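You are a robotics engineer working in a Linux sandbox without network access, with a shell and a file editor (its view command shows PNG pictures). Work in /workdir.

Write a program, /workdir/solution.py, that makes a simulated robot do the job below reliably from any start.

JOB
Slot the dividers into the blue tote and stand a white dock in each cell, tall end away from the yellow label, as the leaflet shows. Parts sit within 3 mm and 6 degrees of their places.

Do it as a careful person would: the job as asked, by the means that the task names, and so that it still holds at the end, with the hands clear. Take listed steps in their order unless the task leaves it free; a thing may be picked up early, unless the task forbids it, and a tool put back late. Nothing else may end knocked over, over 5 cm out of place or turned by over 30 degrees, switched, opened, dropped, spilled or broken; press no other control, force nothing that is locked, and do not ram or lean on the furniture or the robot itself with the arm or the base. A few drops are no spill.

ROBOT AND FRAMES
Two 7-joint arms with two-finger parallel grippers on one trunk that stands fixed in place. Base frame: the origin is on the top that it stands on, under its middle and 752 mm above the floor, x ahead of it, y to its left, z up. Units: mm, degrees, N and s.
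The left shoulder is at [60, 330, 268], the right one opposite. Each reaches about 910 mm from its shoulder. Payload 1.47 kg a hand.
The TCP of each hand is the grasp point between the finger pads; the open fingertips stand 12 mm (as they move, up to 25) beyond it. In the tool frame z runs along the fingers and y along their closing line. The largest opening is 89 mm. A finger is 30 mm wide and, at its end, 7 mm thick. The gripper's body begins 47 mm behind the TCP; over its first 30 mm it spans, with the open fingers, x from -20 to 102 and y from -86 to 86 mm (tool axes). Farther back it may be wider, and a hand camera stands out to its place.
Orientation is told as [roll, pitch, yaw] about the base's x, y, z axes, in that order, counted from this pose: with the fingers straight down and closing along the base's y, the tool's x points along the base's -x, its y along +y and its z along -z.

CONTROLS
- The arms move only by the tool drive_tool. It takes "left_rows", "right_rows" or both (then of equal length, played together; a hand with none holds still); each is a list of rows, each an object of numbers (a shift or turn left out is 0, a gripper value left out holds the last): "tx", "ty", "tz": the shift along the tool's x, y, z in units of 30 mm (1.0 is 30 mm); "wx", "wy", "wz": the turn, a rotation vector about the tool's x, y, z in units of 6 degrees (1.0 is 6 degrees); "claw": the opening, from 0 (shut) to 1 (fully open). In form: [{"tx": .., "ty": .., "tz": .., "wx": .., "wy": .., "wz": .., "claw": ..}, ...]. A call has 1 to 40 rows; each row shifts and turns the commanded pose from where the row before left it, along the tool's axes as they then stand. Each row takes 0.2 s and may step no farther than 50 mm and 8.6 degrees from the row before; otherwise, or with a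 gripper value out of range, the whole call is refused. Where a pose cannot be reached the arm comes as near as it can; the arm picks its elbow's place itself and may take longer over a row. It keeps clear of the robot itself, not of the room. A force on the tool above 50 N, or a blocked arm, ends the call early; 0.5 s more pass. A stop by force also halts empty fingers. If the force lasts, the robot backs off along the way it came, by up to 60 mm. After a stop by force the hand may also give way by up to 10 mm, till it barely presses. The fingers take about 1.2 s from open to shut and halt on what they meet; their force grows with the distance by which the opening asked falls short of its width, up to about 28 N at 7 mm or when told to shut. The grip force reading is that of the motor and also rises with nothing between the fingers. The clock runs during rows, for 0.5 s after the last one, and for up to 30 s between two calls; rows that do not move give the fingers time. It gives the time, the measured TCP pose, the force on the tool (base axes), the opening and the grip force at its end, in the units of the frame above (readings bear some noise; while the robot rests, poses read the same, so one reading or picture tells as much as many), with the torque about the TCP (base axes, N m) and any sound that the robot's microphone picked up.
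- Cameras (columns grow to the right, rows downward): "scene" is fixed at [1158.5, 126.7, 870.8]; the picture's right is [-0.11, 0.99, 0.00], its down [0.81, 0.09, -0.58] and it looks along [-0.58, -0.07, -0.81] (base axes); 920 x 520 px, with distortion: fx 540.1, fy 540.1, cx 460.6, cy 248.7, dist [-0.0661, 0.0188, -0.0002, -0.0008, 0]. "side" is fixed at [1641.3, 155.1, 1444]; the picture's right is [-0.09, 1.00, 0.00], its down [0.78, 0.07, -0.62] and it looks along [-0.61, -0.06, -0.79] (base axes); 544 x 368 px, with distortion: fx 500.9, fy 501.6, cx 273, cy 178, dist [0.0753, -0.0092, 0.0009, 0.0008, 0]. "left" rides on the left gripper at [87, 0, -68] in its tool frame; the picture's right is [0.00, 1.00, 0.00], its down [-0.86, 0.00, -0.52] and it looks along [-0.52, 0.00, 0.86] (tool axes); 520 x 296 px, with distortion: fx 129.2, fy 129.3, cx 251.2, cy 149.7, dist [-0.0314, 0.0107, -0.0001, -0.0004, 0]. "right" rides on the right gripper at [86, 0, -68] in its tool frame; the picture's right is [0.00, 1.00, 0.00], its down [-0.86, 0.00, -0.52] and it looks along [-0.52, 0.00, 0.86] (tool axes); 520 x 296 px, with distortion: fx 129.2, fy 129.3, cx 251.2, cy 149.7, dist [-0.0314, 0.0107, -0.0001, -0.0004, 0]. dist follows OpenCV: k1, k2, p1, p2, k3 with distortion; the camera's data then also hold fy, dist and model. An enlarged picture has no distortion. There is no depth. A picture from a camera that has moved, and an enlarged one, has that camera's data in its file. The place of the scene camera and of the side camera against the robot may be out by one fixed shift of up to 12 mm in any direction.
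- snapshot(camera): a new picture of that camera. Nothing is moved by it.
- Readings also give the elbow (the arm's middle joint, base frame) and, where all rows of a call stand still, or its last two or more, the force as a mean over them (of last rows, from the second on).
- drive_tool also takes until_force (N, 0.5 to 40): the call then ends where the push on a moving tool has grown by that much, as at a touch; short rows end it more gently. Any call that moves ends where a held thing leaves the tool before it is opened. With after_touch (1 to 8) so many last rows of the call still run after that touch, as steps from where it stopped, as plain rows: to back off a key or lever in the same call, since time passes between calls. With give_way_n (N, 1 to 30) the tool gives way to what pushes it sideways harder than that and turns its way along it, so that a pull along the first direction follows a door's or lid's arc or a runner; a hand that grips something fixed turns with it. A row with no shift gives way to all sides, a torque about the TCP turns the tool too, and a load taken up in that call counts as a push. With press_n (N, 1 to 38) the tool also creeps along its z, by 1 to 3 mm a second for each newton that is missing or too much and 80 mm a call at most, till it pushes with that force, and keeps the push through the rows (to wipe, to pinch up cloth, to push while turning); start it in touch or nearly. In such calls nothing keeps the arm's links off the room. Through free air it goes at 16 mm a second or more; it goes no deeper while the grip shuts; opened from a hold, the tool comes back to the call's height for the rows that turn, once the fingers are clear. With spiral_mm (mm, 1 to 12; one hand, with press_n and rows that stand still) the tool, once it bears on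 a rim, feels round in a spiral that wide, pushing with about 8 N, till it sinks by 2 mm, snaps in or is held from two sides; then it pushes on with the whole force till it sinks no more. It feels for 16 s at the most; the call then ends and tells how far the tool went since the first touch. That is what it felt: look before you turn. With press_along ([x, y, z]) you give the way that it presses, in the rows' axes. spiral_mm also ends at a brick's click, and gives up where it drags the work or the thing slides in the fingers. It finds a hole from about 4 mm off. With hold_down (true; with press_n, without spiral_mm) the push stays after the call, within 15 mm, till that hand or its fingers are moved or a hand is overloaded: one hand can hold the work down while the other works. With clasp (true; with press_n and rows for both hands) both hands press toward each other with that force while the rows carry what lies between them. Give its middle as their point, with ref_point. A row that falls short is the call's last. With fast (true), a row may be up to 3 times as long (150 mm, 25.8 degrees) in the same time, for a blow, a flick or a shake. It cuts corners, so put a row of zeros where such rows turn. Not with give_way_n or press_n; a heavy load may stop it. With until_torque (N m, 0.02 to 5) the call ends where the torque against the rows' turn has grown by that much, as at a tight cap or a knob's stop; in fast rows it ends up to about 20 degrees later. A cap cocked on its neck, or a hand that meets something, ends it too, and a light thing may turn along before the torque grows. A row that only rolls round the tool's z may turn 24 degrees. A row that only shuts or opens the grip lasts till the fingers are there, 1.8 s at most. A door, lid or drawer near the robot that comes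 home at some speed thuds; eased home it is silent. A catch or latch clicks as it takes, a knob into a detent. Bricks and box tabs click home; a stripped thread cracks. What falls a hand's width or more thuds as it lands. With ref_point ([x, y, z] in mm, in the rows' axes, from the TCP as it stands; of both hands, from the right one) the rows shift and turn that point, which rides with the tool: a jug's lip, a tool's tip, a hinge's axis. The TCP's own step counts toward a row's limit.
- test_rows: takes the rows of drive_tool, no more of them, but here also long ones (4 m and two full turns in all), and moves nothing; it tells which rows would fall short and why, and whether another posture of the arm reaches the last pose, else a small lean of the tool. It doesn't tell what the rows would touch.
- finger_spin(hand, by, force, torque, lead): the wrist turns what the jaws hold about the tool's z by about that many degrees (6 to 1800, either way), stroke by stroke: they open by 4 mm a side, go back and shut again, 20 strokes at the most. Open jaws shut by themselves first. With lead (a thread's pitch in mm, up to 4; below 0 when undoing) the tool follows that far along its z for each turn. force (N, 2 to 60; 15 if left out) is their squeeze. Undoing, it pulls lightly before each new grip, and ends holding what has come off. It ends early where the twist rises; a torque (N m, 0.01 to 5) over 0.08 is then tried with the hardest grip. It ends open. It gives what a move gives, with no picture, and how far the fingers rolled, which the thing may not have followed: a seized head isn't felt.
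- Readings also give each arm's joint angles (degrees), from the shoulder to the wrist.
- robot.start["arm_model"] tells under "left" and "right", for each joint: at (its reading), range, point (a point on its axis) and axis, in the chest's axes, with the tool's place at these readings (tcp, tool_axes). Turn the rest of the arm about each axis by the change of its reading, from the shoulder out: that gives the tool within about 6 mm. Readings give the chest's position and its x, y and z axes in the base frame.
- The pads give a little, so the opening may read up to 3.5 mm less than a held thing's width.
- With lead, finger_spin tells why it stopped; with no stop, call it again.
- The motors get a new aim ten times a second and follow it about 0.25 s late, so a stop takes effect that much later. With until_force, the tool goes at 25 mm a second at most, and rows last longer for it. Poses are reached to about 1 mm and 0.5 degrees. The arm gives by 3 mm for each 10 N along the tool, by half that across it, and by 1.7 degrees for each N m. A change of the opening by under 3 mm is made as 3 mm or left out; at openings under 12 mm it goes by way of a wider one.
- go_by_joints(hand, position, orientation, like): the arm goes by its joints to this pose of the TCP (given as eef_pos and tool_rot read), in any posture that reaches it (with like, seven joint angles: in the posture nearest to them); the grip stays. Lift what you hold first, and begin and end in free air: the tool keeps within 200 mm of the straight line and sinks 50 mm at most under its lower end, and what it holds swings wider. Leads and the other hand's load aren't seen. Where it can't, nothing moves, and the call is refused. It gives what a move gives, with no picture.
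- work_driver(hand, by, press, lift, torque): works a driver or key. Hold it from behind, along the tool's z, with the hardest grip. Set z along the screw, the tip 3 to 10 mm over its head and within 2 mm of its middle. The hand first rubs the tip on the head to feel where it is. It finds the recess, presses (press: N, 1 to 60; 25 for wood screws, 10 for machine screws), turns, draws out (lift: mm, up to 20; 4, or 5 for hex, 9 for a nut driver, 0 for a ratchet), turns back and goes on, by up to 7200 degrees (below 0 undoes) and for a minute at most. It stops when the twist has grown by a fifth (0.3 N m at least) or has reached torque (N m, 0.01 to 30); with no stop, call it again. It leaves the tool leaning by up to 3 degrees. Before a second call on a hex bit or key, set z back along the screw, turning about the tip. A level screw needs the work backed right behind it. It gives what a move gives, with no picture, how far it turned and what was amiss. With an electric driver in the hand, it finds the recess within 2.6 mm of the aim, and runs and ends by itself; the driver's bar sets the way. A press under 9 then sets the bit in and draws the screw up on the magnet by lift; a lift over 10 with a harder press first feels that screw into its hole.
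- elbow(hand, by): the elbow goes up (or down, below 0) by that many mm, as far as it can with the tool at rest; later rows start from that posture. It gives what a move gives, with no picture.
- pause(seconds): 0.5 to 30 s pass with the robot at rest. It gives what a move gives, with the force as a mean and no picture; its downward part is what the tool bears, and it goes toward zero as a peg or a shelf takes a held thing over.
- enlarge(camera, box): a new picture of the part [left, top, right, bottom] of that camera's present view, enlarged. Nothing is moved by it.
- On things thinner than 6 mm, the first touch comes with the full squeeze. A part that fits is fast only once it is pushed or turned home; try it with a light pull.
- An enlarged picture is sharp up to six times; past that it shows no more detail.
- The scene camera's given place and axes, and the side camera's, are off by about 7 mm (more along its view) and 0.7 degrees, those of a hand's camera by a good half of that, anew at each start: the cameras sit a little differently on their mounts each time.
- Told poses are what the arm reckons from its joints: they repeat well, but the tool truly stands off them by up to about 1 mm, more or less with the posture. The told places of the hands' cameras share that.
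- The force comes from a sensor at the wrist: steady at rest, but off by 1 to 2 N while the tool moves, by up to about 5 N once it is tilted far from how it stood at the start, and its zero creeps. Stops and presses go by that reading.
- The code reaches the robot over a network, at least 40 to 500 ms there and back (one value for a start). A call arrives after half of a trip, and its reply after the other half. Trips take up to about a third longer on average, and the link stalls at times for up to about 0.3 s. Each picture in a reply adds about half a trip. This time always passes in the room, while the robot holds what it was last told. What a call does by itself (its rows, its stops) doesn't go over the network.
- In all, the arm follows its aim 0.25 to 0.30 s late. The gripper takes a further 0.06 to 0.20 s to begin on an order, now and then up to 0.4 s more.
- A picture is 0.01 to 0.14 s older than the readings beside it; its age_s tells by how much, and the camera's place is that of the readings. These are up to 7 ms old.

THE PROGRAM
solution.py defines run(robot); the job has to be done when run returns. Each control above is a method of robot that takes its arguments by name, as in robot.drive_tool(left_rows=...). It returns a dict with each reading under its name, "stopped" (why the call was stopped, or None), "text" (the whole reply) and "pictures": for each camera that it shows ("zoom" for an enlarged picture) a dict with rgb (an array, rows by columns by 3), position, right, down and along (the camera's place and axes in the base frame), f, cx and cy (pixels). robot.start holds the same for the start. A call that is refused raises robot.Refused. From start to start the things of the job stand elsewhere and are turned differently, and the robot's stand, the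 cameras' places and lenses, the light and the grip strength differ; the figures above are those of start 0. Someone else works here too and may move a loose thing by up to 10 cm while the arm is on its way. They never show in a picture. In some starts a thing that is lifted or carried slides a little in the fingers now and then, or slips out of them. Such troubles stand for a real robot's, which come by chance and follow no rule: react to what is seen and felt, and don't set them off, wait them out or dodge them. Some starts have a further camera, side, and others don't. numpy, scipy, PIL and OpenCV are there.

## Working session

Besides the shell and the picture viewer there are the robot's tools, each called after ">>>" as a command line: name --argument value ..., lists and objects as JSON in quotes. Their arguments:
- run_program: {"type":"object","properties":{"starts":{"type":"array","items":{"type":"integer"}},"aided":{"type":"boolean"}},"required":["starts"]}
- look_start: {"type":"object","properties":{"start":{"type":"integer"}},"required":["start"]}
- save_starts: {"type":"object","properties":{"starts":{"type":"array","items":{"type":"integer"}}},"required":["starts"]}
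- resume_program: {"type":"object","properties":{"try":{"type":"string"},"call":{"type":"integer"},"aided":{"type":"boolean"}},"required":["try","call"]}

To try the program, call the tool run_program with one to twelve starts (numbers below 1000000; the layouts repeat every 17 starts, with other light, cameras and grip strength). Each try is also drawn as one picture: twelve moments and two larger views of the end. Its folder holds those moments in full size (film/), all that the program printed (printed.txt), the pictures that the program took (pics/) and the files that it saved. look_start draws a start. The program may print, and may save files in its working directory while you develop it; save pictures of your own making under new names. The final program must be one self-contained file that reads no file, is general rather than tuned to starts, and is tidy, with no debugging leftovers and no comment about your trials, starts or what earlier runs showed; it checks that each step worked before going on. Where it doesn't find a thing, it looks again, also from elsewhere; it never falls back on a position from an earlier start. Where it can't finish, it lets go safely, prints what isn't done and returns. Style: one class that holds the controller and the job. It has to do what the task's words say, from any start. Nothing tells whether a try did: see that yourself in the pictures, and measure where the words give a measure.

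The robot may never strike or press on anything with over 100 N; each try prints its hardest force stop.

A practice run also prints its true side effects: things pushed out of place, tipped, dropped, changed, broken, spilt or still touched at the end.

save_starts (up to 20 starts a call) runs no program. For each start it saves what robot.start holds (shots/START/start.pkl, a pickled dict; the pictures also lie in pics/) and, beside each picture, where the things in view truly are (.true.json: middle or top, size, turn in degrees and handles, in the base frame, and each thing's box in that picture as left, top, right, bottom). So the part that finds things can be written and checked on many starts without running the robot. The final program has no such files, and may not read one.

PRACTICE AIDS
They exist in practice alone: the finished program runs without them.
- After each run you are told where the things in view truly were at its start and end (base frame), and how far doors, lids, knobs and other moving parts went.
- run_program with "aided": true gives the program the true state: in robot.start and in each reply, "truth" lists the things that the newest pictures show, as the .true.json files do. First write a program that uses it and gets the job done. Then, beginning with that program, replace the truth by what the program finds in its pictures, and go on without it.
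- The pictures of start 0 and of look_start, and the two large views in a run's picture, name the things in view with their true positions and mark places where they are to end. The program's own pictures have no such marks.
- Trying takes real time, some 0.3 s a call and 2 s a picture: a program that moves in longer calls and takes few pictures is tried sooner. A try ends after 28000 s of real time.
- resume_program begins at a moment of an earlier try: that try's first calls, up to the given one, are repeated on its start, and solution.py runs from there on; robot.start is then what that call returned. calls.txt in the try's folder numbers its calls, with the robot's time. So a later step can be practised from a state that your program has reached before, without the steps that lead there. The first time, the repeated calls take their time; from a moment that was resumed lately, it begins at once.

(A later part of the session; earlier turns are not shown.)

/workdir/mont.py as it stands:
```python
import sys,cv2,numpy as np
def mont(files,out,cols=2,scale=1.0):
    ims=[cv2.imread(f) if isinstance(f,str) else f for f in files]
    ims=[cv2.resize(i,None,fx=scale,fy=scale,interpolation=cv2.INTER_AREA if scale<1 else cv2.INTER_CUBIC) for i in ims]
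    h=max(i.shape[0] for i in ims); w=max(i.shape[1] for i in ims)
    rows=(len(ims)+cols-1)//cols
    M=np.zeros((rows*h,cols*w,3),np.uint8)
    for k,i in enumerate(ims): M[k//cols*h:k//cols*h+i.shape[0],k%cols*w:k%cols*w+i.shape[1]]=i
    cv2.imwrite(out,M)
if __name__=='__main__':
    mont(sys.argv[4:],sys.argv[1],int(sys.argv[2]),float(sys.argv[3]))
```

```bash
cd /workdir && cat > dl.sh <<'E'
#!/bin/sh
# dl.sh RUN START [lines] : log from the first drop on, compact
f=runs/$1_start$2/log.txt; echo "===== $2"; awk '/DROP|Setback/{p=1} p' $f | grep -v "^  File\|^    [a-z^~]\|^   *\^\|  opening\|lower True\|  other\|Traceback" | sed 's/  */ /g; s/\[ /[/g; s/ \]/]/g; s/ divider//; s/ t [0-9.]* real.*//' | head -${3:-22} | cut -c1-170
E
for s in 200 201 205; do sh dl.sh 022 $s 30; done
```

```text
===== 200
 DROP 54
 forget long [-239.5 140.9 17. -0. 0. 179.6]
Setback: a long slipped out.
SURVEY 56 [-59.6 37.6 136.6] True real 105
 forget dock [-167. -4.1 23.5 -0. 0. 2.5]
 LOST 167 [('long ', [-122.0, 37.0, 44.0, 36.0], 102), ('white', [-168.0, -4.0, 23.0, 3.0], 0)]
 adopt long 0.84 [-121.6 36.5 44.5 95.4 33.7 23.6] ERR [0.1 -0. 0.4] yaw -0.1 tilt 100/102
SURVEY 71 [-250. 10. 0.] False real 326
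 LOST 187 [('white', [-168.0, -4.0, 23.0, 3.0], 0)]
SURVEY 80 [250. 10. 0.] False real 352
 LOST 201 [('white', [-168.0, -4.0, 23.0, 3.0], 0)]
 ~~~~~^^
AssertionError
END calls 89
===== 201
 DROP 51
 forget long [-240.4 139.8 17. 0. -0. 0.1]
Setback: a long slipped out.
SURVEY 53 [-55. 34.3 135.1] True real 109
 LOST 134 [('long ', [-106.0, 29.0, 42.0, 40.0], 93)]
 adopt long 0.88 [-106.3 28.4 41.6 87.9 33.5 30.8] ERR [-0.7 -0.4 -0.2] yaw 0.4 tilt 93/93
PICK 68 long left cost -6.5 4.7 0.0 [-106.3 28.4 41.6 87.9 33.5 30.8] -> [0. 0. 40.6 0.] lean 3 w 34
 fit 135 pick long 0.84 alt 0.84 moved [0.2 -0. 0.1 0. 0. -0.] ERR [-0.5 -0.4 -0.2] yaw 0.4 tilt 93/93
 fit 136 line_up long 0.83 moved [-0.6 -2.3 0.2 -0.4 0. -1.6] ERR [-1.1 0.3 -0.8] yaw -0.3 tilt 90/89
 fit 137 line_up long 0.83 moved [0.2 -0.2 0.1 -0.3 0. 0.] ERR [-1.1 0.1 -0.9] yaw 0.2 tilt 90/90
 fit 138 put long 0.82 alt 0.82 moved [0.2 -11.7 -1.1 -0.6 -0.6 7.1] ERR [-1.2 -0.8 0.] yaw -0.1 tilt 89/89
 forget long [0.2 1.1 28.9 89.3 -6.1 5.1]
Setback: a long did not stay as it was put.
SURVEY 95 [-2. -0.5 124.2] True real 295
 LOST 185 [('long ', [1.0, 2.0, 29.0, -1.0], 89)]
 adopt long 0.89 [0.6 1.2 28.1 86.8 -7. 5.4] ERR [-0.9 -0.7 -0.7] yaw -0.3 tilt 87/89
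PICK 109 long left cost -6.5 0.0 0.0 [0.6 1.2 28.1 86.8 -7. 5.4] -> [0. 0. 40.6 0.] lean 8 w 34
 fit 186 pick long 0.83 alt 0.83 moved [0. -0. 0. 0. 0.1 -0.] ERR [-0.9 -0.7 -0.7] yaw -0.2 tilt 87/89
 fit 187 line_up long 0.82 moved [-0.4 0.3 0.2 0. -0.1 -0.1] ERR [-0.9 -0.2 -1.4] yaw -0.4 tilt 90/92
 fit 188 put long 0.48 alt 0.48 moved [-0.2 -4. 0.8 -0.5 0. 3.2] ERR [-1.7 -2.7 7.8] yaw 0.6 tilt 90/89
 forget long [-0.2 -0.8 36.6 89.5 -2.5 2.5]
Setback: a long did not stay as it was put.
SURVEY 131 [0.2 0.3 121.7] True real 431
 LOST 235 [('long ', [1.0, 2.0, 29.0, -1.0], 89)]
 adopt long 0.88 [0.6 1.1 28.1 86.8 -7.1 5.2] ERR [-0.9 -0.8 -0.8] yaw -0.5 tilt 87/89
PICK 145 long left cost -6.5 0.0 0.0 [0.6 1.1 28.1 86.8 -7.1 5.2] -> [0. 0. 40.6 0.] lean 8 w 34
 fit 236 pick long 0.84 alt 0.84 moved [0.1 -0. -0.5 0. 0.1 0.] ERR [-0.8 -0.3 -0.8] yaw -0.4 tilt 87/89
 fit 237 line_up long 0.82 moved [0.1 -0.6 -0.3 -0. -0.2 0.3] ERR [-0.8 0.4 -0.9] yaw -0.6 tilt 90/92
 fit 238 line_up long 0.82 moved [-0. -0. 0. -0. 0.1 -0.] ERR [-0.8 0.2 -0.7] yaw -0.5 tilt 90/92
 fit 239 put long 0.87 alt 0.87 moved [0.2 -12.6 -0.6 -1.3 -0.5 7.7] ERR [-0.5 -0.6 -0.8] yaw 0.2 tilt 89/89
===== 205
 DROP 50
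 forget long [-240.8 137. 17. 0. -0. 0.3]
Setback: a long slipped out.
SURVEY 52 [-127.6 76.6 122.] True real 109
 LOST 138 [('long ', [-214.0, 132.0, 13.0, 1.0], 90)]
 adopt long 0.82 [-214.4 133.5 10.8 -83.7 -0.9 1.3] ERR [0.1 1.9 -1.9] yaw 0.1 tilt 84/90
PICK 66 long left cost -2.0 0.0 0.0 [-239.8 100.8 17. -0. -0. 0.2] -> [51.4 0. 21. 90.] lean 0 w 2.4
 fit 139 pick long 0.71 alt 0.71 moved [-0.8 -1.7 -0. 0. 0. 0.1] ERR [0.6 -0. 0.4] yaw -0.0 tilt 0/0
 fit 140 line_up long 0.74 moved [-0. 0.4 -0.8 0.2 0. -0.6] ERR [-1. 0.9 -0.3] yaw -1.0 tilt 0/0
 fit 141 line_up long 0.72 moved [-0.1 -0.2 -0.3 0.1 -0. -0.] ERR [-0.8 0.7 -0.3] yaw -0.5 tilt 0/0
 fit 142 put long 0.82 alt 0.82 moved [-1.6 -0.5 -0. 0. 0. -0.] ERR [0.1 -0.8 0.3] yaw -0.4 tilt 0/0
PICK 93 long left cost -2.0 0.0 0.0 [-239.2 62.5 17. -0. -0. 0.2] -> [0. 0. 21. 90.] lean 0 w 2.4
 fit 143 pick long 0.62 alt 0.62 moved [-1.4 -1.2 -0. 0. 0. 0.1] ERR [-0.3 0.4 0.4] yaw -0.0 tilt 0/0
 stop 103 go_by_joints stopped (left hand): the held thing left the tool; the comma
 forget long [-240.7 61.3 17. 0. -0. 0.3]
Setback: a long slipped out.
SURVEY 103 [-139.9 4.3 119.8] True real 317
 forget dock [-167.1 -4.8 23.5 -0. -0. 3.]
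 LOST 219 [('long ', [-166.0, 7.0, 47.0, 32.0], 96), ('white', [-167.0, -7.0, 24.0, 4.0], 0)]
 adopt long 0.84 [-166.6 8.2 47.5 92.8 24.5 26.8] ERR [-0.4 1.4 0.9] yaw -0.2 tilt 95/96
SURVEY 117 [-250. 10. 0.] False real 578
 LOST 242 [('white', [-167.0, -7.0, 24.0, 4.0], 0)]
SURVEY 126 [250. 10. 0.] False real 603
 LOST 257 [('white', [-167.0, -7.0, 24.0, 4.0], 0)]
SURVEY 135 [0. -110. 0.] False real 615
 LOST 291 [('white', [-167.0, -7.0, 24.0, 4.0], 0)]
SURVEY 143 [0. 130. 0.] False real 630
 LOST 325 [('white', [-167.0, -7.0, 24.0, 4.0], 0)]
 ~~~~~^^
AssertionError
```

```bash
cd /workdir && rm -f v/a.png && python3 dv.py 022_start201 3 137 138
```

```text
(no output)
```

View /workdir/v/a.png

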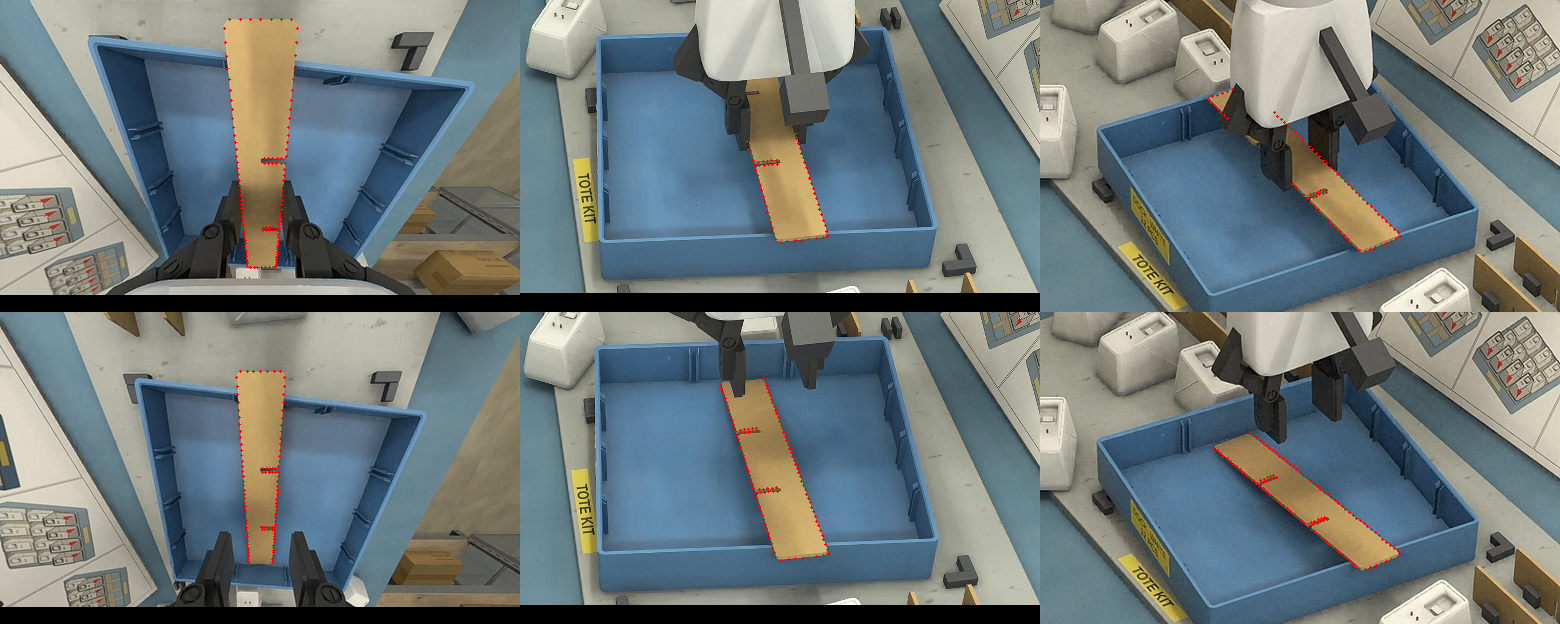

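```bash
cd /workdir && for s in 202; do sh dl.sh 022 $s 120 | grep -v "line_up"; done
```

```text
===== 202
 DROP 52
 forget long [-239.6 141.2 17. -0. 0. -0.1]
Setback: a long slipped out.
SURVEY 54 [-110.9 52.1 132.1] True real 107
 LOST 148 [('long ', [-170.0, 65.0, 41.0, 24.0], 78)]
 adopt long 0.83 [-170.8 64.5 39.2 77. 14.2 22.5] ERR [-0.5 -0.6 -2.2] yaw 0.1 tilt 78/78
PICK 68 long left cost -2.0 0.0 0.0 [-238.7 105.2 17. 0. -0. -0.1] -> [51.4 0. 21. 90.] lean 0 w 2.4
 fit 149 pick long 0.67 alt 0.67 moved [-1.3 -2.1 0. -0. 0. 0.2] ERR [-0.2 -0.1 -0.4] yaw -0.4 tilt 0/0
 fit 152 put long 0.73 alt 0.73 moved [-0.9 -0.4 -0.1 -0. 0. -0.1] ERR [0. -1.6 -0.5] yaw -0.5 tilt 0/0
PICK 96 long left cost 8.0 0.0 0.0 [-238.6 67.1 17. 0. 0. -0.1] -> [-0. 0. 21. 90.] lean 0 w 2.4
 fit 153 pick long 0.59 alt 0.59 moved [0.1 -2.5 0. -0. -0. -0.3] ERR [1.2 -0.4 -0.4] yaw -0.7 tilt 0/0
 DROP 105
 forget long [-238.5 64.6 17. -0. 0. -0.4]
Setback: a long slipped out.
SURVEY 107 [-19.5 -11.9 122.] True real 305
 LOST 200 [('long ', [-18.0, -7.0, 10.0, 59.0], 104), ('long ', [-29.0, 69.0, 31.0, 70.0], 95)]
 adopt long 0.81 [-17.7 -7.6 8.2 96.1 55.4 40.7] ERR [0.2 -0.4 -2.2] yaw 0.5 tilt 107/104
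PICK 121 long left cost -6.5 0.0 0.0 [-170.8 64.5 39.2 77. 14.2 22.5] -> [0. -0. 40.6 0.] lean 13 w 34
 fit 201 pick long -0.07 alt -0.07 moved [0.8 0. -0. -0. 0. -0.] ERR [-141.2 -4.7 7.8] yaw -45.9 tilt 78/95
 forget long [-170.8 64.5 39.2 77. 14.2 22.5]
Setback: a long is not where it was.
SURVEY 125 [-181.8 78.8 120.7] True real 415
 LOST 251 [('long ', [-29.0, 69.0, 31.0, 70.0], 95)]
 adopt long 0.77 [-28.7 68.7 30. 90.8 50.7 62.8] ERR [0.2 -0.8 -1.4] yaw -0.1 tilt 97/95
PICK 139 long left cost -5.4 0.1 0.0 [-28.7 68.7 30. 90.8 50.7 62.8] -> [0. -0. 40.6 0.] lean 15 w 34
 fit 252 pick long 0.80 alt 0.80 moved [0.7 0. 0.1 -0. -0. -0.] ERR [0.5 -0.1 -1.2] yaw -0.1 tilt 97/95
 fit 255 put long 0.79 alt 0.79 moved [0.1 0. 0.2 -0.8 0.1 0.] ERR [0. -0.9 -1.8] yaw -0.3 tilt 89/90
PICK 167 long left cost 30.0 4.4 1.3 [0.1 -0.2 40.6 89.2 0.1 0.1] -> [-0. 0. 21. 90.] lean 44 w 2.4
 fit 256 pick long 0.79 alt 0.79 moved [0. 0. -1.8 -0. 0.1 0.] ERR [0. 1. -1.8] yaw -0.1 tilt 89/90
 stop 176 drive_tool stopped in row 2 (left hand): the held thing left the tool; [-0.9 1.2 3.1]
 fit 259 put long 0.63 alt 0.63 moved [-0. 0.9 0.1 -0. 0. 0.1] ERR [-1. -0.7 -3.3] yaw -0.3 tilt 0/0
Setback: no long can be taken.
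SURVEY 199 [0.9 -61.3 108.4] True real 631
 adopt long 0.81 [-19. -7.4 5.2 81. 46.7 46.7] ERR [-0.3 -0.9 -1.2] yaw 0.5 tilt 90/90
 adopt cross 0.78 [59.1 -123.5 -8.1 68.5 0.8 -2.2] ERR [-180.4 -187.9 -25.6] yaw -1.7 tilt 68/180
 adopt dock 0.73 [-178.3 -127.7 23.7 0.8 2. 16.5] ERR [-0.3 -1.3 -0.7] yaw 1.1 tilt 2/2
 adopt dock 0.61 [-245.8 -91.7 23.5 -0. -0. -0.] ERR [0.9 -1.4 -0.9] yaw 0.6 tilt 0/0
 adopt dock 0.59 [-194.7 7.9 23.5 0. -0. 178.5] ERR [0.9 -0.2 -0.9] yaw -0.9 tilt 0/0
 adopt dock 0.58 [168.7 -91.6 23.5 -0. -0. 0.6] ERR [2. -0. -0.9] yaw 0.2 tilt 0/0
 adopt dock 0.55 [169.5 -3.1 23.5 -0. -0. 2.9] ERR [1.5 -0.1 -1.] yaw -0.5 tilt 0/0
 adopt dock 0.54 [244.8 -91.6 23.5 -0. -0. 1.6] ERR [1.7 -0.4 -0.9] yaw -1.8 tilt 0/0
SURVEY 213 [-250. 10. 0.] False real 761
 adopt dock 0.72 [-342.8 -111.1 23.7 0.8 -0.1 -82.1] ERR [-0. -0.6 -0.7] yaw 0.5 tilt 1/2
 adopt dock 0.68 [-330.3 186.4 14.5 -0. 0. -97.7] ERR [0.7 -0.7 -0.9] yaw -0.1 tilt 0/0
 adopt dock 0.68 [-333.4 5.8 23.7 -0.6 1.5 -67.9] ERR [-0.6 -0.9 -0.7] yaw 0.7 tilt 2/0
SURVEY 222 [250. 10. 0.] False real 790
 adopt dock 0.64 [338.8 -11.3 23.9 0.9 -3. 10.1] ERR [2.1 0.2 -0.5] yaw 1.7 tilt 3/0
 adopt dock 0.61 [303.1 166.6 22.7 -2.3 -9.8 -147.2] ERR [60. 170.8 -1.7] yaw -145.0 tilt 7/0
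 adopt cross 0.60 [240. 64.1 17. 0. 0. 0.1] ERR [0.5 -0.3 -0.4] yaw -0.3 tilt 0/180
 adopt dock 0.58 [243.8 -3.6 23.5 0. -0. -1.9] ERR [0.8 0.5 -0.9] yaw 0.7 tilt 0/0
PICK 231 long left cost -1.4 6.7 0.0 [-19. -7.4 5.2 81. 46.7 46.7] -> [0. -0. 40.6 0.] lean 0 w 34
 fit 474 pick long 0.79 alt 0.79 moved [0.3 0. 0.5 0. -0.2 -0.] ERR [0.3 -0.8 -1.2] yaw 0.4 tilt 90/90
 fit 477 put long 0.73 alt 0.73 moved [0.1 -0.1 1.7 -0.8 0.1 0.] ERR [0.7 -0.2 -1.9] yaw -0.3 tilt 89/90
PICK 258 long right cost 30.0 0.0 1.3 [0.1 -1.7 40.5 89.2 0.1 0.1] -> [-51.4 0. 21. 90.] lean 44 w 2.4
 fit 478 pick long 0.74 alt 0.74 moved [0.6 0. -2.7 -0. 0.1 0.] ERR [1.2 2.5 -2.] yaw -0.1 tilt 89/90
 forget long [0.7 1. 40.5 89.2 0.2 0.2]
Setback: a long could not be gripped.
SURVEY 273 [-61.2 -66.7 110.] True real 876
 forget long [-0.9 -0. 21.1 -0. 0. 90.1]
 LOST 529 [('long ', [5.0, 59.0, 29.0, -6.0], 91), ('long ', [6.0, 28.0, 31.0, 20.0], 91), ('cross', [240.0, 102.0, 17.0, 0.0], 180)]
 adopt long 0.74 [5.2 27.9 29.9 -88.5 -27.2 4.4] ERR [-0.9 0.2 -1.5] yaw 0.2 tilt 93/91
 adopt long 0.65 [4.5 58.9 27.7 87.8 -14.3 5.6] ERR [-0.3 0. -1.7] yaw 0.2 tilt 89/91
PICK 290 long left cost -1.5 6.8 0.0 [4.5 58.9 27.7 87.8 -14.3 5.6] -> [-0. -60. 40.6 127.3] lean 13 w 34
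 fit 530 pick long 0.63 alt 0.63 moved [0.4 0. -0.6 -0. 0.1 -0.] ERR [0.2 0.6 -1.6] yaw 0.3 tilt 89/91
 fit 533 put long 0.71 alt 0.71 moved [-0.2 -0.2 0.2 0.7 -0. 0.] ERR [0.4 -0.9 -2.] yaw 0.6 tilt 91/90
PICK 317 long left cost 40.0 0.0 1.3 [0.2 -59.8 40.4 0. 128. 126.5] -> [-0. 0. 21. -90.] lean 46 w 2.4
 fit 534 pick long 0.79 alt 0.79 moved [0.4 0. -0.1 -0. 0.1 0.] ERR [0.1 -1.1 -2.] yaw 0.7 tilt 91/90
 stop 343 drive_tool stopped in row 6 (left hand): the force on the tool changed [0.7 -0.4 2.2]
 lower False [-0.1 0.6 42.3] opening 2.3 [0. 0.2 0.3]
 stop 361 drive_tool stopped in row 7 (left hand): the force on the tool changed [-0.7 0.1 2.5]
 lower False [-0.2 -0.2 42.4] opening 2.3 [0.2 0.2 0.4]
 stop 379 drive_tool stopped in row 6 (left hand): the force on the tool changed [0. -0.1 2.3]
 lower False [-0.5 0.7 42.6] opening 2.3 [-0.1 0.4 0.5]
 stop 386 drive_tool stopped in row 14 (left hand): the force on the tool passed [-2.8 -0.7 12.]
 stop 391 drive_tool stopped in row 3 (left hand): the force on the tool passed i [3.7 -2.7 3.]
 stop 396 drive_tool stopped in row 3 (left hand): the force on the tool changed [-0.4 -0.3 -1.2]
 stop 401 drive_tool stopped in row 3 (left hand): the arm was blocked (hand on s [-0.7 -0.7 -0.9]
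 stop 402 drive_tool stopped in row 3 (left hand): the arm was blocked (hand on s [-0.4 -0.5 -0.8]
 stop 403 drive_tool stopped in row 3 (left hand): the arm was blocked (hand on s [-0.5 -0.5 -0.6]
 lower False [3.2 -6.4 32.] opening 2.3 [-0.5 -0.5 -0.6]
 stop 405 drive_tool stopped in row 10 (left hand): the force on the tool changed [-0.2 -0.8 -0.3]
 fit 546 put long 0.10 alt 0.10 moved [-0. 3.8 21.9 0.2 -1.1 0.1] ERR [0.6 6.7 -24.4] yaw 8.6 tilt 91/91
 forget long [-0.2 -38. 44. 1.2 127.8 125.9]
Setback: a long did not stay as it was put.
SURVEY 410 [-64.1 -35.4 78.9] True real 1122
 forget long [5.2 27.9 29.9 -88.5 -27.2 4.4]
 LOST 599 [('long ', [-282.0, -13.0, 24.0, 30.0], 107), ('long ', [12.0, -78.0, 30.0, -174.0], 88), ('cross', [240.0, 102.0, 17.0, 0.0], 180)]
 adopt long 0.85 [11.9 -77.8 29.1 85.9 -5.6 15.5] ERR [0.1 0.4 -1.3] yaw 0.5 tilt 86/88
 adopt long 0.77 [-282.4 -13.7 23.3 -100.8 -36.5 10.1] ERR [0.1 -1.1 -1.1] yaw 0.6 tilt 107/107
PICK 426 long left cost -1.5 0.5 0.0 [11.9 -77.8 29.1 85.9 -5.6 15.5] -> [0. -0. 40.6 0.] lean 14 w 34
 fit 600 pick long 0.80 alt 0.80 moved [0.9 0. -0.7 0. 0.1 -0.] ERR [0.9 1.2 -1.1] yaw 0.6 tilt 86/88
 fit 603 put long 0.86 alt 0.86 moved [-0.1 -0. 0.2 -0.8 0.1 0.] ERR [-0.8 -1.5 -1.8] yaw -0.3 tilt 89/90
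PICK 453 long left cost 30.0 4.4 1.3 [-0.1 -0.2 40.6 89.2 0. 0.1] -> [-0. 0. 21. 90.] lean 44 w 2.4
 fit 604 pick long 0.82 alt 0.82 moved [0.6 0. -2.7 -0. 0.1 0.] ERR [-0.3 1.2 -1.9] yaw -0.2 tilt 89/90
 stop 462 drive_tool stopped in row 2 (left hand): the held thing left the tool; [0.2 0.8 0.9]
```

```bash
cd /workdir && for s in 203 204; do sh dl.sh 022 $s 100 | grep -v "line_up" | sed 's/alt [0-9.]* //' | tail -24; done
```

```text
 adopt cross 0.74 [-12.4 5.8 -1.9 43.3 46.2 81.6] ERR [-214.9 -62. -37.3] yaw 89.5 tilt 58/168
 adopt cross 0.67 [40.9 12.5 1.5 39.2 47. 82.1] ERR [-161.6 -55.4 -33.9] yaw -89.2 tilt 56/168
 replaced cross 0.58 [201.9 72.7 34.2 0.2 -168.2 -1.]
Setback: no cross can be taken.
SURVEY 335 [214.6 132.1 210.2] True real 1019
 adopt dock 0.72 [345.2 -3. 23.8 -0.7 0.4 110.3] ERR [-7.3 88.1 1.4] yaw 152.0 tilt 1/0
 adopt dock 0.66 [353.1 -94. 23.7 -2.9 -0.8 -41.8] ERR [0.5 -2.9 1.3] yaw -0.1 tilt 3/0
 adopt dock 0.64 [248.4 -48.7 23.5 -0. 0. -97.8] ERR [0.2 -1.4 1.1] yaw -0.1 tilt 0/0
 adopt dock 0.61 [169.6 17.2 23.5 0. -0. 179.6] ERR [-0.7 -1.6 1.] yaw 0.3 tilt 0/0
 adopt cross 0.59 [202.5 66.7 34.8 -0.1 11.8 0.7] ERR [-0. -1.1 -0.6] yaw -0.5 tilt 12/168
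SURVEY 349 [-250. 10. 0.] False real 1081
 adopt dock 0.73 [-353. -125.8 23.1 2.4 0.9 -138.2] ERR [0.1 -0.2 0.8] yaw -1.5 tilt 2/4
 adopt dock 0.70 [-245.8 -91.6 23.5 -0. -0. -0.1] ERR [0.9 -0.2 1.1] yaw -0.4 tilt 0/0
 adopt dock 0.67 [-243.2 -3.6 23.5 -0. 0. 1.8] ERR [0.8 -0.2 1.1] yaw 0.5 tilt 0/0
 adopt dock 0.66 [-319.3 -4.3 23.5 -0. 0. -2.9] ERR [1. 0.2 1.1] yaw -0.2 tilt 0/0
 adopt dock 0.64 [-166.7 -91.6 23.5 0. 0. 3.7] ERR [-0.2 -1.1 1.1] yaw -0.6 tilt 0/0
 adopt dock 0.63 [-167.8 -3.5 23.5 0. 0. 3.] ERR [0.1 -0.2 1.1] yaw -1.2 tilt 0/0
SURVEY 358 [250. 10. 0.] False real 1104
 LOST 597 [('cross', [240.0, 66.0, 15.0, 0.0], 177), ('white', [170.0, -111.0, 22.0, -168.0], 0), ('white', [258.0, -158.0, 18.0, 2.0], 10)]
 adopt dock 0.69 [257.6 -159.8 19.7 7.9 -0.7 -3.9] ERR [-0.4 -1.7 1.3] yaw -6.2 tilt 8/10
 adopt dock 0.67 [168.8 -113. 23.1 -1.2 -1.1 -167.9] ERR [-1. -1.6 0.7] yaw -0.2 tilt 1/0
 ~~~~~^^
AssertionError
END calls 367
SURVEY 333 [-37.5 -26.8 105.4] True real 843
 LOST 397 [('cross', [220.0, 54.0, 16.0, 1.0], 180)]
 adopt cross 0.47 [51.1 -124.1 -6.9 -109.6 2.9 2.] ERR [52.2 -160.8 -26.7] yaw -0.8 tilt 110/180
Setback: no cross can be taken.
SURVEY 347 [-37.9 -37. 220.1] True real 911
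 adopt dock 0.64 [-167.9 -91.6 23.5 -0. 0. 3.9] ERR [-1.2 -0.5 0.6] yaw -0.9 tilt 0/0
 adopt dock 0.63 [-168. -3.4 23.5 -0. 0. 2.] ERR [-0.8 -0.5 0.6] yaw -1.8 tilt 0/0
 adopt cross 0.59 [-58.8 -124.5 -4.3 72.2 -0.8 2.2] ERR [-57.8 -161.3 -24.2] yaw 1.5 tilt 72/180
 adopt dock 0.55 [-244.7 -3.4 23.5 -0. 0. 1.6] ERR [-0.7 0.1 0.6] yaw -0.1 tilt 0/0
 adopt dock 0.53 [-247.8 -91.6 23.5 -0. 0. 0.8] ERR [-1.4 0.4 0.6] yaw 1.0 tilt 0/0
 adopt dock 0.50 [167.1 -3.9 23.5 -0. -0. 1.] ERR [-0.4 -0.8 0.7] yaw -2.7 tilt 0/0
SURVEY 362 [-250. 10. 0.] False real 982
 adopt dock 0.70 [-318.7 -91.7 23.5 -0. 0. 2.6] ERR [0.3 0.4 0.6] yaw -1.1 tilt 0/0
 adopt dock 0.66 [-306.6 -1.7 23.5 -0. 0. -4.2] ERR [0.4 -0.7 0.6] yaw 0.0 tilt 0/0
SURVEY 372 [250. 10. 0.] False real 1008
 adopt dock 0.71 [177.3 -166. 20.5 -1.8 14. -159.6] ERR [-0.1 -1.1 1.6] yaw 0.1 tilt 10/10
 adopt dock 0.69 [242.4 -3.3 23.5 -0. -0. -4.1] ERR [-0.6 -0.7 0.7] yaw -1.9 tilt 0/0
 adopt dock 0.68 [319.3 -3.2 23.5 0. 0. -0.3] ERR [76.4 -0.6 0.7] yaw 1.9 tilt 0/0
 adopt dock 0.65 [258.4 -127.4 23.8 -1.9 -0.8 140.8] ERR [-0.8 0. 0.9] yaw -1.0 tilt 2/0
 adopt dock 0.64 [352.2 -112.4 23.4 -0.2 -1.2 -26.8] ERR [-0.6 -0.3 0.5] yaw -0.5 tilt 1/0
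Setback: no cross can be taken.
 ~~~~~^^
AssertionError
END calls 382
```

```bash
cd /workdir && for s in 206 207; do sh dl.sh 022 $s 150 | grep -v "line_up" | sed 's/alt [0-9.]* //' | tail -27; done
```

```text
 LOST 295 [('long ', [-135.0, 88.0, 1.0, 90.0], 90), ('white', [-176.0, -4.0, 23.0, -4.0], 0)]
 adopt long 0.83 [-135.7 88.6 0.8 -72.2 -70.9 67.6] ERR [-0.7 0.5 -0.6] yaw -0.3 tilt 93/90
Setback: no long can be taken.
SURVEY 230 [-147. 153.4 220.4] True real 729
 adopt long 0.83 [-135.7 88.6 0.9 -73.4 -72.6 66.6] ERR [-0.6 0.5 -0.5] yaw -0.2 tilt 95/90
 adopt dock 0.72 [-176.7 -3.1 23.6 0. 0. -4.1] ERR [-0.6 0.5 0.2] yaw 0.2 tilt 0/0
 adopt dock 0.68 [-245.6 5.5 23.6 0. 0. 144.2] ERR [-1. 1.2 0.2] yaw 0.6 tilt 0/0
SURVEY 245 [-250. 10. 0.] False real 834
 adopt dock 0.72 [-172. -128.2 23.8 1.3 2.1 -7.1] ERR [-1.5 0.1 0.4] yaw -0.7 tilt 2/2
 adopt dock 0.71 [-246.5 -92.6 23.6 -0. 0. -0.8] ERR [-1.1 0.7 0.2] yaw -0.4 tilt 0/0
 adopt dock 0.69 [-319.5 -4.8 23.5 -0. 0. -3.] ERR [0.3 0.5 0.1] yaw -0.7 tilt 0/0
 adopt dock 0.64 [-318.8 -92.8 23.6 -0. 0. 3.3] ERR [-0.5 0.9 0.1] yaw -0.3 tilt 0/0
 adopt cross 0.45 [-134.4 81.6 6.1 0.9 1.2 89.6] ERR [-373.9 -22.5 -10.3] yaw 89.0 tilt 1/180
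SURVEY 254 [250. 10. -0.] False real 861
 adopt dock 0.73 [166.8 -91.3 23.5 0. 0. -0.1] ERR [-1. -1.1 0.1] yaw -1.8 tilt 0/0
 adopt dock 0.72 [167.6 -3.1 23.5 0. 0. 2.6] ERR [-0.8 -0.6 0.1] yaw -1.0 tilt 0/0
 adopt dock 0.72 [327.4 4.8 23.5 0. 0. 23.2] ERR [84.8 6.8 0.1] yaw 24.5 tilt 0/0
 adopt dock 0.72 [243. -91.3 23.5 0. 0. 2.4] ERR [-1.1 -0.8 0.2] yaw -1.3 tilt 0/0
 adopt dock 0.71 [320.8 -91.4 23.5 0. 0. 3.9] ERR [-1.2 -1.8 0.2] yaw -0.8 tilt 0/0
 adopt dock 0.70 [242.7 -3.2 23.5 -0. 0. -2.8] ERR [0.1 -1.1 0.1] yaw -1.5 tilt 0/0
 adopt cross 0.68 [239.5 102.7 17. -0. 0. -179.9] ERR [0.1 -1.4 0.6] yaw -0.6 tilt 0/180
 adopt cross 0.66 [239.4 64.8 17. 0. 0. 0.] ERR [-0.6 -1.1 0.6] yaw -0.6 tilt 0/180
 replaced cross 0.45 [-134.4 81.6 6.1 0.9 1.2 89.6]
Setback: no long can be taken.
 ~~~~~^^
AssertionError
END calls 263
 fit 219 put dock 0.79 moved [-0.6 2.2 -5. -0. -0. -0.7] ERR [0.4 -0.5 -0.1] yaw 0.5 tilt 0/0
PICK 397 dock right cost -2.0 0.0 0.1 [166.6 -92.1 23.5 -0. 0. -0.3] -> [-25.7 -0. 32.5 -0.] lean 0 w 35
 fit 221 pick dock 0.66 moved [1.3 0.8 -0. -0. -0. 2.9] ERR [0.2 0.5 -0.1] yaw 1.7 tilt 0/0
 fit 225 put dock 0.80 moved [0.2 1. -5. -0. -0. 1.] ERR [0.6 -0.5 -0.1] yaw 0.2 tilt 0/0
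PICK 424 dock right cost -2.0 0.0 0.1 [167.6 -4. 23.5 -0. 0. 2.7] -> [25.7 -0. 32.5 -0.] lean 0 w 35
 fit 227 pick dock 0.73 moved [1. 0.1 -0. 0. -0. 2.1] ERR [0.7 0. -0.1] yaw 1.9 tilt 0/0
 fit 231 put dock 0.81 moved [1. 2. -5. -0. -0. 1.5] ERR [0.8 -0.4 -0.] yaw -0.4 tilt 0/0
PICK 451 dock right cost -2.0 0.0 1.0 [242.8 -92. 23.5 -0. 0. 2.3] -> [77.1 -0. 32.5 -0.] lean 0 w 35
 fit 233 pick dock 0.68 moved [1.3 -0.1 -0. -0. -0. 2.5] ERR [0.4 -0.1 -0.1] yaw 1.9 tilt 0/0
 DROP 461
 forget dock [244.1 -92.1 23.5 -0. -0. 4.7]
Setback: a dock slipped out.
SURVEY 463 [57.2 4.9 139.3] True real 1087
 LOST 252 [('white', [151.0, -1.0, 24.0, -13.0], 0)]
 adopt dock 0.61 [149.8 -1. 23.5 -0. 0. -14.7] ERR [-1.1 -0.2 -0.] yaw -1.6 tilt 0/0
 replaced cross 0.66 [2.2 36.7 21. -0. -0. 0.1]
SURVEY 478 [-250. 10. 0.] False real 1103
 LOST 270 [('cross', [-0.0, 37.0, 21.0, -0.0], 180)]
SURVEY 486 [250. 10. 0.] False real 1114
 LOST 291 [('cross', [-0.0, 37.0, 21.0, -0.0], 180)]
SURVEY 494 [-0. -110. 0.] False real 1126
 LOST 309 [('cross', [-0.0, 37.0, 21.0, -0.0], 180)]
SURVEY 502 [-0. 130. 0.] False real 1137
 LOST 331 [('cross', [-0.0, 37.0, 21.0, -0.0], 180)]
 ~~~~~^^
AssertionError
END calls 510
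```

```bash
cd /workdir && for s in 203 204 206 207; do sh dl.sh 022 $s 150 | grep  "=====\|DROP\|LOST\|PICK\|Setb\|stop\|replaced\|forget" | awk '/can be taken/{exit} /PICK/&&/lean 0 w (2.4|35)/&&!/cost [0-9]/{next} {print}' | head -24; done
```

```text
===== 203
 DROP 84
 forget long [-241.5 102.4 17. -0. -0. 0.1]
Setback: a long slipped out.
 forget long [-239.4 64.3 17. 0. -0. 0.]
 LOST 142 [('long ', [-241.0, 66.0, 15.0, 0.0], 3), ('long ', [-206.0, 55.0, 30.0, 7.0], 127)]
PICK 100 long right cost 3.0 6.4 0.0 [-277. 48.6 9.1 -62.7 -16.7 -2.5] -> [0. -0. 40.6 0.] lean 30 w 34
 forget long [-277.2 49. 9.3 -62.7 -16.3 -2.8]
Setback: a long could not be gripped.
 LOST 195 [('long ', [-241.0, 66.0, 15.0, 0.0], 5), ('long ', [-205.0, 48.0, 29.0, 3.0], 122)]
PICK 124 long right cost -1.5 0.0 0.0 [-206.2 55.4 30.1 127.8 1.7 16.4] -> [0. -0. 40.6 127.3] lean 39 w 34
 forget long [-206.2 55.4 30.1 127.8 1.7 16.4]
Setback: a long is not where it was.
 LOST 247 [('long ', [-241.0, 66.0, 15.0, 0.0], 5)]
PICK 142 long right cost 8.0 0.0 0.0 [-239.6 66.2 17. -0. 0. 0.2] -> [0. -0. 21. 90.] lean 0 w 2.4
 stop 151 drive_tool stopped in row 14 (right hand): the held thing left the tool [0. 0.1 -0.1]
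 forget long [-239.7 66.8 17. -0. 0. 0.3]
Setback: a long slipped out.
 LOST 294 [('long ', [-245.0, 66.0, 27.0, 0.0], 0)]
PICK 165 long right cost -2.0 0.0 0.0 [-243.8 65.1 28.3 -1.1 -0.1 -0.3] -> [0. -0. 21. 90.] lean 1 w 2.4
PICK 193 long left cost -1.5 0.0 0.0 [-204.8 47.6 29.2 -123.2 -9.5 -10.4] -> [0. -0. 40.6 0.] lean 36 w 34
 DROP 205
 forget long [-205.6 46.3 29.8 -123.1 -8.7 -11.]
Setback: a long slipped out.
===== 204
 DROP 53
 forget long [-239.3 139.7 17. -0. 0. -0.3]
Setback: a long slipped out.
 LOST 137 [('long ', [-185.0, 91.0, 50.0, 18.0], 0)]
PICK 69 long left cost -2.0 0.0 0.0 [-183.9 90.3 50.4 -0.4 -0.3 17.3] -> [51.4 -0. 21. 90.] lean 1 w 2.4
 DROP 106
 forget long [-238.9 101.4 17. -0. 0. -0.3]
Setback: a long slipped out.
 LOST 185 [('long ', [-73.0, 16.0, 32.0, 45.0], 102)]
PICK 122 long left cost -4.8 0.0 0.0 [-73.7 15.5 31.7 88.7 46.3 21.7] -> [0. 0. 40.6 0.] lean 16 w 34
PICK 145 long right cost 20.0 0.0 1.3 [-0.1 -0.3 40.3 89.3 -0. 0.1] -> [0. 0. 21. 90.] lean 44 w 2.4
 stop 155 drive_tool stopped in row 2 (right hand): the held thing left the tool; [-0.6 0.1 2.6]
 DROP 194
 forget long [-238.9 63.5 17. -0. 0. -0.3]
Setback: a long slipped out.
 LOST 242 [('long ', [-207.0, 47.0, 36.0, 8.0], 12)]
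PICK 210 long left cost -2.0 0.2 0.0 [-205.4 46.5 37. 4.4 -11. 7.9] -> [-51.4 -0. 21. 90.] lean 12 w 2.4
 DROP 247
 forget cross [242.1 101.8 17. -0. -0. -0.4]
Setback: a cross slipped out.
 LOST 299 [('cross', [66.0, 46.0, 56.0, 2.0], 179)]
PICK 263 cross left cost -2.0 0.0 0.0 [66.1 45.2 56.5 -0.3 -1.2 1.7] -> [0. 36.7 21. 0.] lean 1 w 2.4
 stop 285 drive_tool stopped in row 13 (left hand): the force on the tool changed [-0.3 0. -0.6]
===== 206
 DROP 51
 forget long [-241.1 138.4 17. -0. -0. 0.1]
Setback: a long slipped out.
 LOST 134 [('long ', [-78.0, 18.0, 33.0, 45.0], 102)]
PICK 68 long left cost -4.8 0.0 0.0 [-78.2 17.8 32.9 89.9 47.3 20.4] -> [0. 0. 40.6 -0.] lean 17 w 34
PICK 96 long left cost 30.0 7.9 1.3 [0.4 -0.4 40.3 89.1 -0.1 0.1] -> [51.4 0. 21. -90.] lean 44 w 2.4
 stop 105 drive_tool stopped in row 1 (left hand): the held thing left the tool; [-1.7 -0.1 2.4]
 DROP 144
 forget long [-239.9 100.5 17. 0. -0. 0.1]
Setback: a long slipped out.
 LOST 192 [('long ', [-168.0, 51.0, 59.0, 28.0], 2)]
PICK 189 long left cost -2.0 0.0 0.0 [-168.1 51. 59.6 0.1 1.9 27.] -> [-51.4 0. 21. 90.] lean 2 w 2.4
 forget long [-168.1 51. 59.6 0.1 1.9 27.]
Setback: a long is not where it was.
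 LOST 245 [('long ', [-135.0, 89.0, 1.0, 96.0], 90)]
PICK 206 long left cost 1.9 11.5 0.0 [-134.6 89.2 0.7 -68.5 -74.9 72.1] -> [0. 0. 40.6 127.3] lean 2 w 34
 stop 212 drive_tool stopped in row 14 (left hand): the force on the tool changed [-0.2 -0.3 0.5]
 stop 213 drive_tool stopped in row 2 (left hand): the held thing left the tool; [-0.5 -0.6 1.6]
 forget long [-135.5 89.6 0.7 -68.5 -74.9 72.1]
Setback: a long could not be gripped.
 LOST 295 [('long ', [-135.0, 88.0, 1.0, 90.0], 90), ('white', [-176.0, -4.0, 23.0, -4.0], 0)]
===== 207
 DROP 238
 forget dock [-246. -91.7 23.5 0. -0. -0.3]
Setback: a dock slipped out.
 LOST 149 [('white', [-227.0, -55.0, 19.0, 115.0], 99), ('white', [-249.0, 2.0, 24.0, -4.0], 0)]
 DROP 291
 forget dock [-163.2 -95.1 23.5 0. -0. 4.4]
Setback: a dock slipped out.
 LOST 181 [('white', [-43.0, -19.0, 61.0, -1.0], 2)]
PICK 311 dock right cost -2.0 0.0 1.0 [-44.2 -20.4 61. -1.2 3.5 -0.6] -> [77.1 73.4 32.5 -0.] lean 4 w 35
 DROP 347
 forget dock [-164.9 -1.7 23.5 0. -0. 6.7]
Setback: a dock slipped out.
 LOST 213 [('white', [-73.0, 2.0, 42.0, -0.0], 49)]
PICK 365 dock right cost -1.0 6.3 1.0 [-73.4 0.5 42.3 -1.7 48.4 0.3] -> [-77.1 -0. 32.5 -0.] lean 48 w 35
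 DROP 461
 forget dock [244.1 -92.1 23.5 -0. -0. 4.7]
Setback: a dock slipped out.
 LOST 252 [('white', [151.0, -1.0, 24.0, -13.0], 0)]
 replaced cross 0.66 [2.2 36.7 21. -0. -0. 0.1]
 LOST 270 [('cross', [-0.0, 37.0, 21.0, -0.0], 180)]
 LOST 291 [('cross', [-0.0, 37.0, 21.0, -0.0], 180)]
 LOST 309 [('cross', [-0.0, 37.0, 21.0, -0.0], 180)]
 LOST 331 [('cross', [-0.0, 37.0, 21.0, -0.0], 180)]
```

```bash
cd /workdir && for s in 202 203 204 206; do grep -A8 "lean 4[456] w 2.4" runs/022_start$s/log.txt | grep -v "anchor\|SURVEY\|LOST\|forget\|adopt\|other" | sed 's/  */ /g; s/\[ /[/g; s/ \]/]/g; s/ divider//; s/ t [0-9.]* real.*//' | cut -c1-130; done; sed -n 174,178p runs/022_start202/calls.txt;  grep -A12 "^PICK 3[01]" runs/022_start204/log.txt | cut -c1-150
```

```text
PICK 167 long left cost 30.0 4.4 1.3 [0.1 -0.2 40.6 89.2 0.1 0.1] -> [-0. 0. 21. 90.] lean 44 w 2.4
 fit 256 pick long 0.79 alt 0.79 moved [0. 0. -1.8 -0. 0.1 0.] ERR [0. 1. -1.8] yaw -0.1 tilt 89/90
 stop 176 drive_tool stopped in row 2 (left hand): the held thing left the tool; [-0.9 1.2 3.1]
 opening 2.3
 fit 257 line_up long 0.51 moved [0.1 0.1 -7.7 -0.3 0.6 -0.2] ERR [-0.5 -0.6 -0.8] yaw 0.2 tilt 1/0
 fit 258 line_up long 0.55 moved [0. 0.4 -0.4 -0.1 -0.1 -0.] ERR [-0.2 -0.5 -0.5] yaw -0.3 tilt 0/1
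 lower True [-0.1 -0.4 1.8] opening 2.3 [-0.3 0.1 4.1]
 fit 259 put long 0.63 alt 0.63 moved [-0. 0.9 0.1 -0. 0. 0.1] ERR [-1. -0.7 -3.3] yaw -0.3 tilt 0/0
Setback: no long can be taken.
--
PICK 258 long right cost 30.0 0.0 1.3 [0.1 -1.7 40.5 89.2 0.1 0.1] -> [-51.4 0. 21. 90.] lean 44 w 2.4
 fit 478 pick long 0.74 alt 0.74 moved [0.6 0. -2.7 -0. 0.1 0.] ERR [1.2 2.5 -2.] yaw -0.1 tilt 89/90
Setback: a long could not be gripped.
--
PICK 317 long left cost 40.0 0.0 1.3 [0.2 -59.8 40.4 0. 128. 126.5] -> [-0. 0. 21. -90.] lean 46 w 2.4
 fit 534 pick long 0.79 alt 0.79 moved [0.4 0. -0.1 -0. 0.1 0.] ERR [0.1 -1.1 -2.] yaw 0.7 tilt 91/90
 opening 2.3
 fit 535 line_up long 0.55 moved [0.9 0.9 4.4 0.2 -6.1 0.] ERR [1.1 -2.2 -0.8] yaw -0.3 tilt 6/6
 fit 536 line_up long 0.56 moved [-0.6 -0.1 0.1 0.2 -0.2 0.] ERR [0.2 -2.4 -1.4] yaw -0.4 tilt 0/0
 stop 343 drive_tool stopped in row 6 (left hand): the force on the tool changed [0.7 -0.4 2.2]
 lower False [-0.1 0.6 42.3] opening 2.3 [0. 0.2 0.3]
 fit 537 line_up long 0.57 moved [-0.6 -0.6 -0.1 -0. -0.2 0.] ERR [0.3 -0.2 -0.6] yaw -0.4 tilt 0/0
 fit 538 line_up long 0.57 moved [-0.2 -0. -0.7 0. 0.1 -0.1] ERR [0.5 -0.2 -1.2] yaw -0.4 tilt 0/1
--
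PICK 453 long left cost 30.0 4.4 1.3 [-0.1 -0.2 40.6 89.2 0. 0.1] -> [-0. 0. 21. 90.] lean 44 w 2.4
 fit 604 pick long 0.82 alt 0.82 moved [0.6 0. -2.7 -0. 0.1 0.] ERR [-0.3 1.2 -1.9] yaw -0.2 tilt 89/90
 stop 462 drive_tool stopped in row 2 (left hand): the held thing left the tool; [0.2 0.8 0.9]
 opening 2.3
 fit 605 line_up long 0.66 moved [1.3 0.9 -8.4 -0.3 0. -0.1] ERR [-0.7 -0.2 -0.7] yaw -0.3 tilt 0/0
 fit 606 line_up long 0.66 moved [0.2 0.2 -0.4 -0.1 0. 0.] ERR [-0.7 0.1 -1.3] yaw -0.2 tilt 0/0
 lower True [0. 0.1 -0.3] opening 2.3 [-0.8 0.7 2.9]
 fit 607 put long 0.74 alt 0.74 moved [-0.7 -0. -0.1 -0. -0. -0.] ERR [-0.8 -0.7 -0.5] yaw -0.4 tilt 0/0
PICK 484 long left cost -4.8 0.0 0.0 [-282.4 -13.7 23.3 -100.8 -36.5 10.1] -> [0. -0. 40.6 127.3] lean 21 w 34
PICK 252 long left cost 30.0 0.0 1.3 [0.2 -0.4 41. -0.2 -128.2 -126.2] -> [-51.4 0. 21. 90.] lean 46 w 2.4
 fit 346 pick long 0.77 alt 0.77 moved [-0. -0. 0.4 -0. -0.4 -0.] ERR [-0.5 -0.8 1.6] yaw -0.7 tilt 91/90
 opening 2.4
 fit 347 line_up long 0.73 moved [-3. 0. -4.6 0. -3.4 -0.2] ERR [0. -2.3 1.3] yaw -0.4 tilt 3/3
 fit 348 line_up long 0.71 moved [0.3 0.1 -0.3 0. -0.1 -0.1] ERR [0. -2.6 1.4] yaw -0.4 tilt 0/0
 lower True [-0.4 0.2 -0.5] opening 2.4 [-0.2 0.2 2.]
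 fit 349 put long 0.76 alt 0.76 moved [-0.9 0. -0. 0. 0. 0.1] ERR [-0.2 -3.1 1.6] yaw -0.2 tilt 0/0
PICK 145 long right cost 20.0 0.0 1.3 [-0.1 -0.3 40.3 89.3 -0. 0.1] -> [0. 0. 21. 90.] lean 44 w 2.4
 fit 189 pick long 0.81 alt 0.81 moved [1. -0. -1.2 -0. -0.1 0.] ERR [0.4 1.1 -0.6] yaw 0.1 tilt 89/90
 stop 155 drive_tool stopped in row 2 (right hand): the held thing left the tool; [-0.6 0.1 2.6]
 opening 2.3
 fit 190 line_up long 0.78 moved [-0. 1.1 -7.5 0.3 0.5 -0.1] ERR [-0.5 -0.1 0.1] yaw 0.0 tilt 1/0
 fit 191 line_up long 0.77 moved [0.1 0.2 0. 0.1 0.1 0.] ERR [-1.1 0.2 -0.4] yaw -0.4 tilt 0/0
 fit 192 line_up long 0.77 moved [0.1 0.1 -0.1 0. -0.1 -0.] ERR [-1.1 0.2 -0.4] yaw -0.5 tilt 0/0
 lower True [-0.1 0.4 -0.7] opening 2.3 [-1.2 -1.1 2.7]
 fit 193 put long 0.82 alt 0.82 moved [-0.4 -0.9 -0.1 0. -0. -0.2] ERR [-1. -0.5 1.1] yaw 0.1 tilt 0/0
PICK 96 long left cost 30.0 7.9 1.3 [0.4 -0.4 40.3 89.1 -0.1 0.1] -> [51.4 0. 21. -90.] lean 44 w 2.4
 fit 139 pick long 0.82 alt 0.82 moved [0.5 -0. -0.4 -0. -0.3 -0.] ERR [0.1 0.7 -1.1] yaw -0.9 tilt 89/90
 stop 105 drive_tool stopped in row 1 (left hand): the held thing left the tool; [-1.7 -0.1 2.4]
 opening 2.5
 fit 140 line_up long 0.70 moved [1.2 -0.1 -8. -0.4 -0. -0.3] ERR [-0.6 0. 0.3] yaw -0.7 tilt 0/0
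 fit 141 line_up long 0.69 moved [-0.2 -0. -1. -0.3 0. -0.] ERR [-0.5 -0.7 -0.1] yaw -0.8 tilt 1/1
 fit 142 line_up long 0.69 moved [-0.1 -0.3 -0.2 -0.1 0. -0.1] ERR [-0.7 -0.5 -0.5] yaw -0.8 tilt 0/1
 lower True [0.5 0. -1.] opening 2.5 [-0.2 -0.3 0.8]
 fit 143 put long 0.77 alt 0.77 moved [0.9 0.6 -0. -0. -0. -0.] ERR [-0.4 -1.2 0.6] yaw -0.7 tilt 0/0
174 347.4 s drive_tool
175 350.9 s drive_tool
176 353.7 s drive_tool
177 357.2 s drive_tool
178 358.8 s drive_tool
```

```bash
cd /workdir && grep -A40 "^PICK 263" runs/022_start204/log.txt | sed 's/  */ /g; s/\[ /[/g; s/ \]/]/g; s/ divider//; s/ t [0-9.]* real.*//' | grep -v "adopt dock\|other" | sed -n 6,22p | cut -c1-150
```

```text
 stop 285 drive_tool stopped in row 13 (left hand): the force on the tool changed [-0.3 0. -0.6]
 lower False [-0. -0. 44.2] opening 2.3 [-0.5 0.1 -0.4]
 fit 303 line_up cross 0.56 moved [0. 0.2 -0. 0. -0. -0.] ERR [-1.1 0.6 -0.9] yaw 0.3 tilt 0/180
 lower True [0.2 0.6 -1.2] opening 2.3 [-0.7 -0.4 0.6]
 fit 304 put cross 0.63 alt 0.63 moved [1.9 -0.1 -0. 0. -0. -0.1] ERR [0.8 0.2 1.1] yaw 0.1 tilt 0/180
PICK 299 cross left cost -2.0 6.2 0.0 [239.8 64.3 17. -0. 0. -179.9] -> [0. -36.7 21. 180.] lean 0 w 2.4
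 fit 305 pick cross 0.56 alt 0.56 moved [-2.6 0.2 0. 0. 0. -0.5] ERR [2.4 -0.5 1.2] yaw -0.1 tilt 0/180
 opening 2.3
 DROP 308
 forget cross [242.3 64.2 17. -0. 0. 179.6]
Setback: a cross slipped out.
SURVEY 310 [126.1 20.5 107.9] True real 773
 LOST 347 [('cross', [220.0, 54.0, 16.0, 1.0], 180)]
 adopt cross 0.64 [-60.2 -6.9 13.9 5. 10.5 92.] ERR [-61.4 -43.2 -5.9] yaw -87.2 tilt 10/180
PICK 324 cross left cost -2.0 3.0 0.0 [-60.2 -6.9 13.9 5. 10.5 92.] -> [0. -36.7 21. 0.] lean 10 w 2.4
 fit 348 pick cross 0.59 alt 0.59 moved [-0.5 -6.4 0. 0. 0. -2.6] ERR [-55. -43.5 -7.] yaw -89.8 tilt 10/180
 forget cross [-53.8 -7.1 12.8 4.7 10.6 89.4]
```

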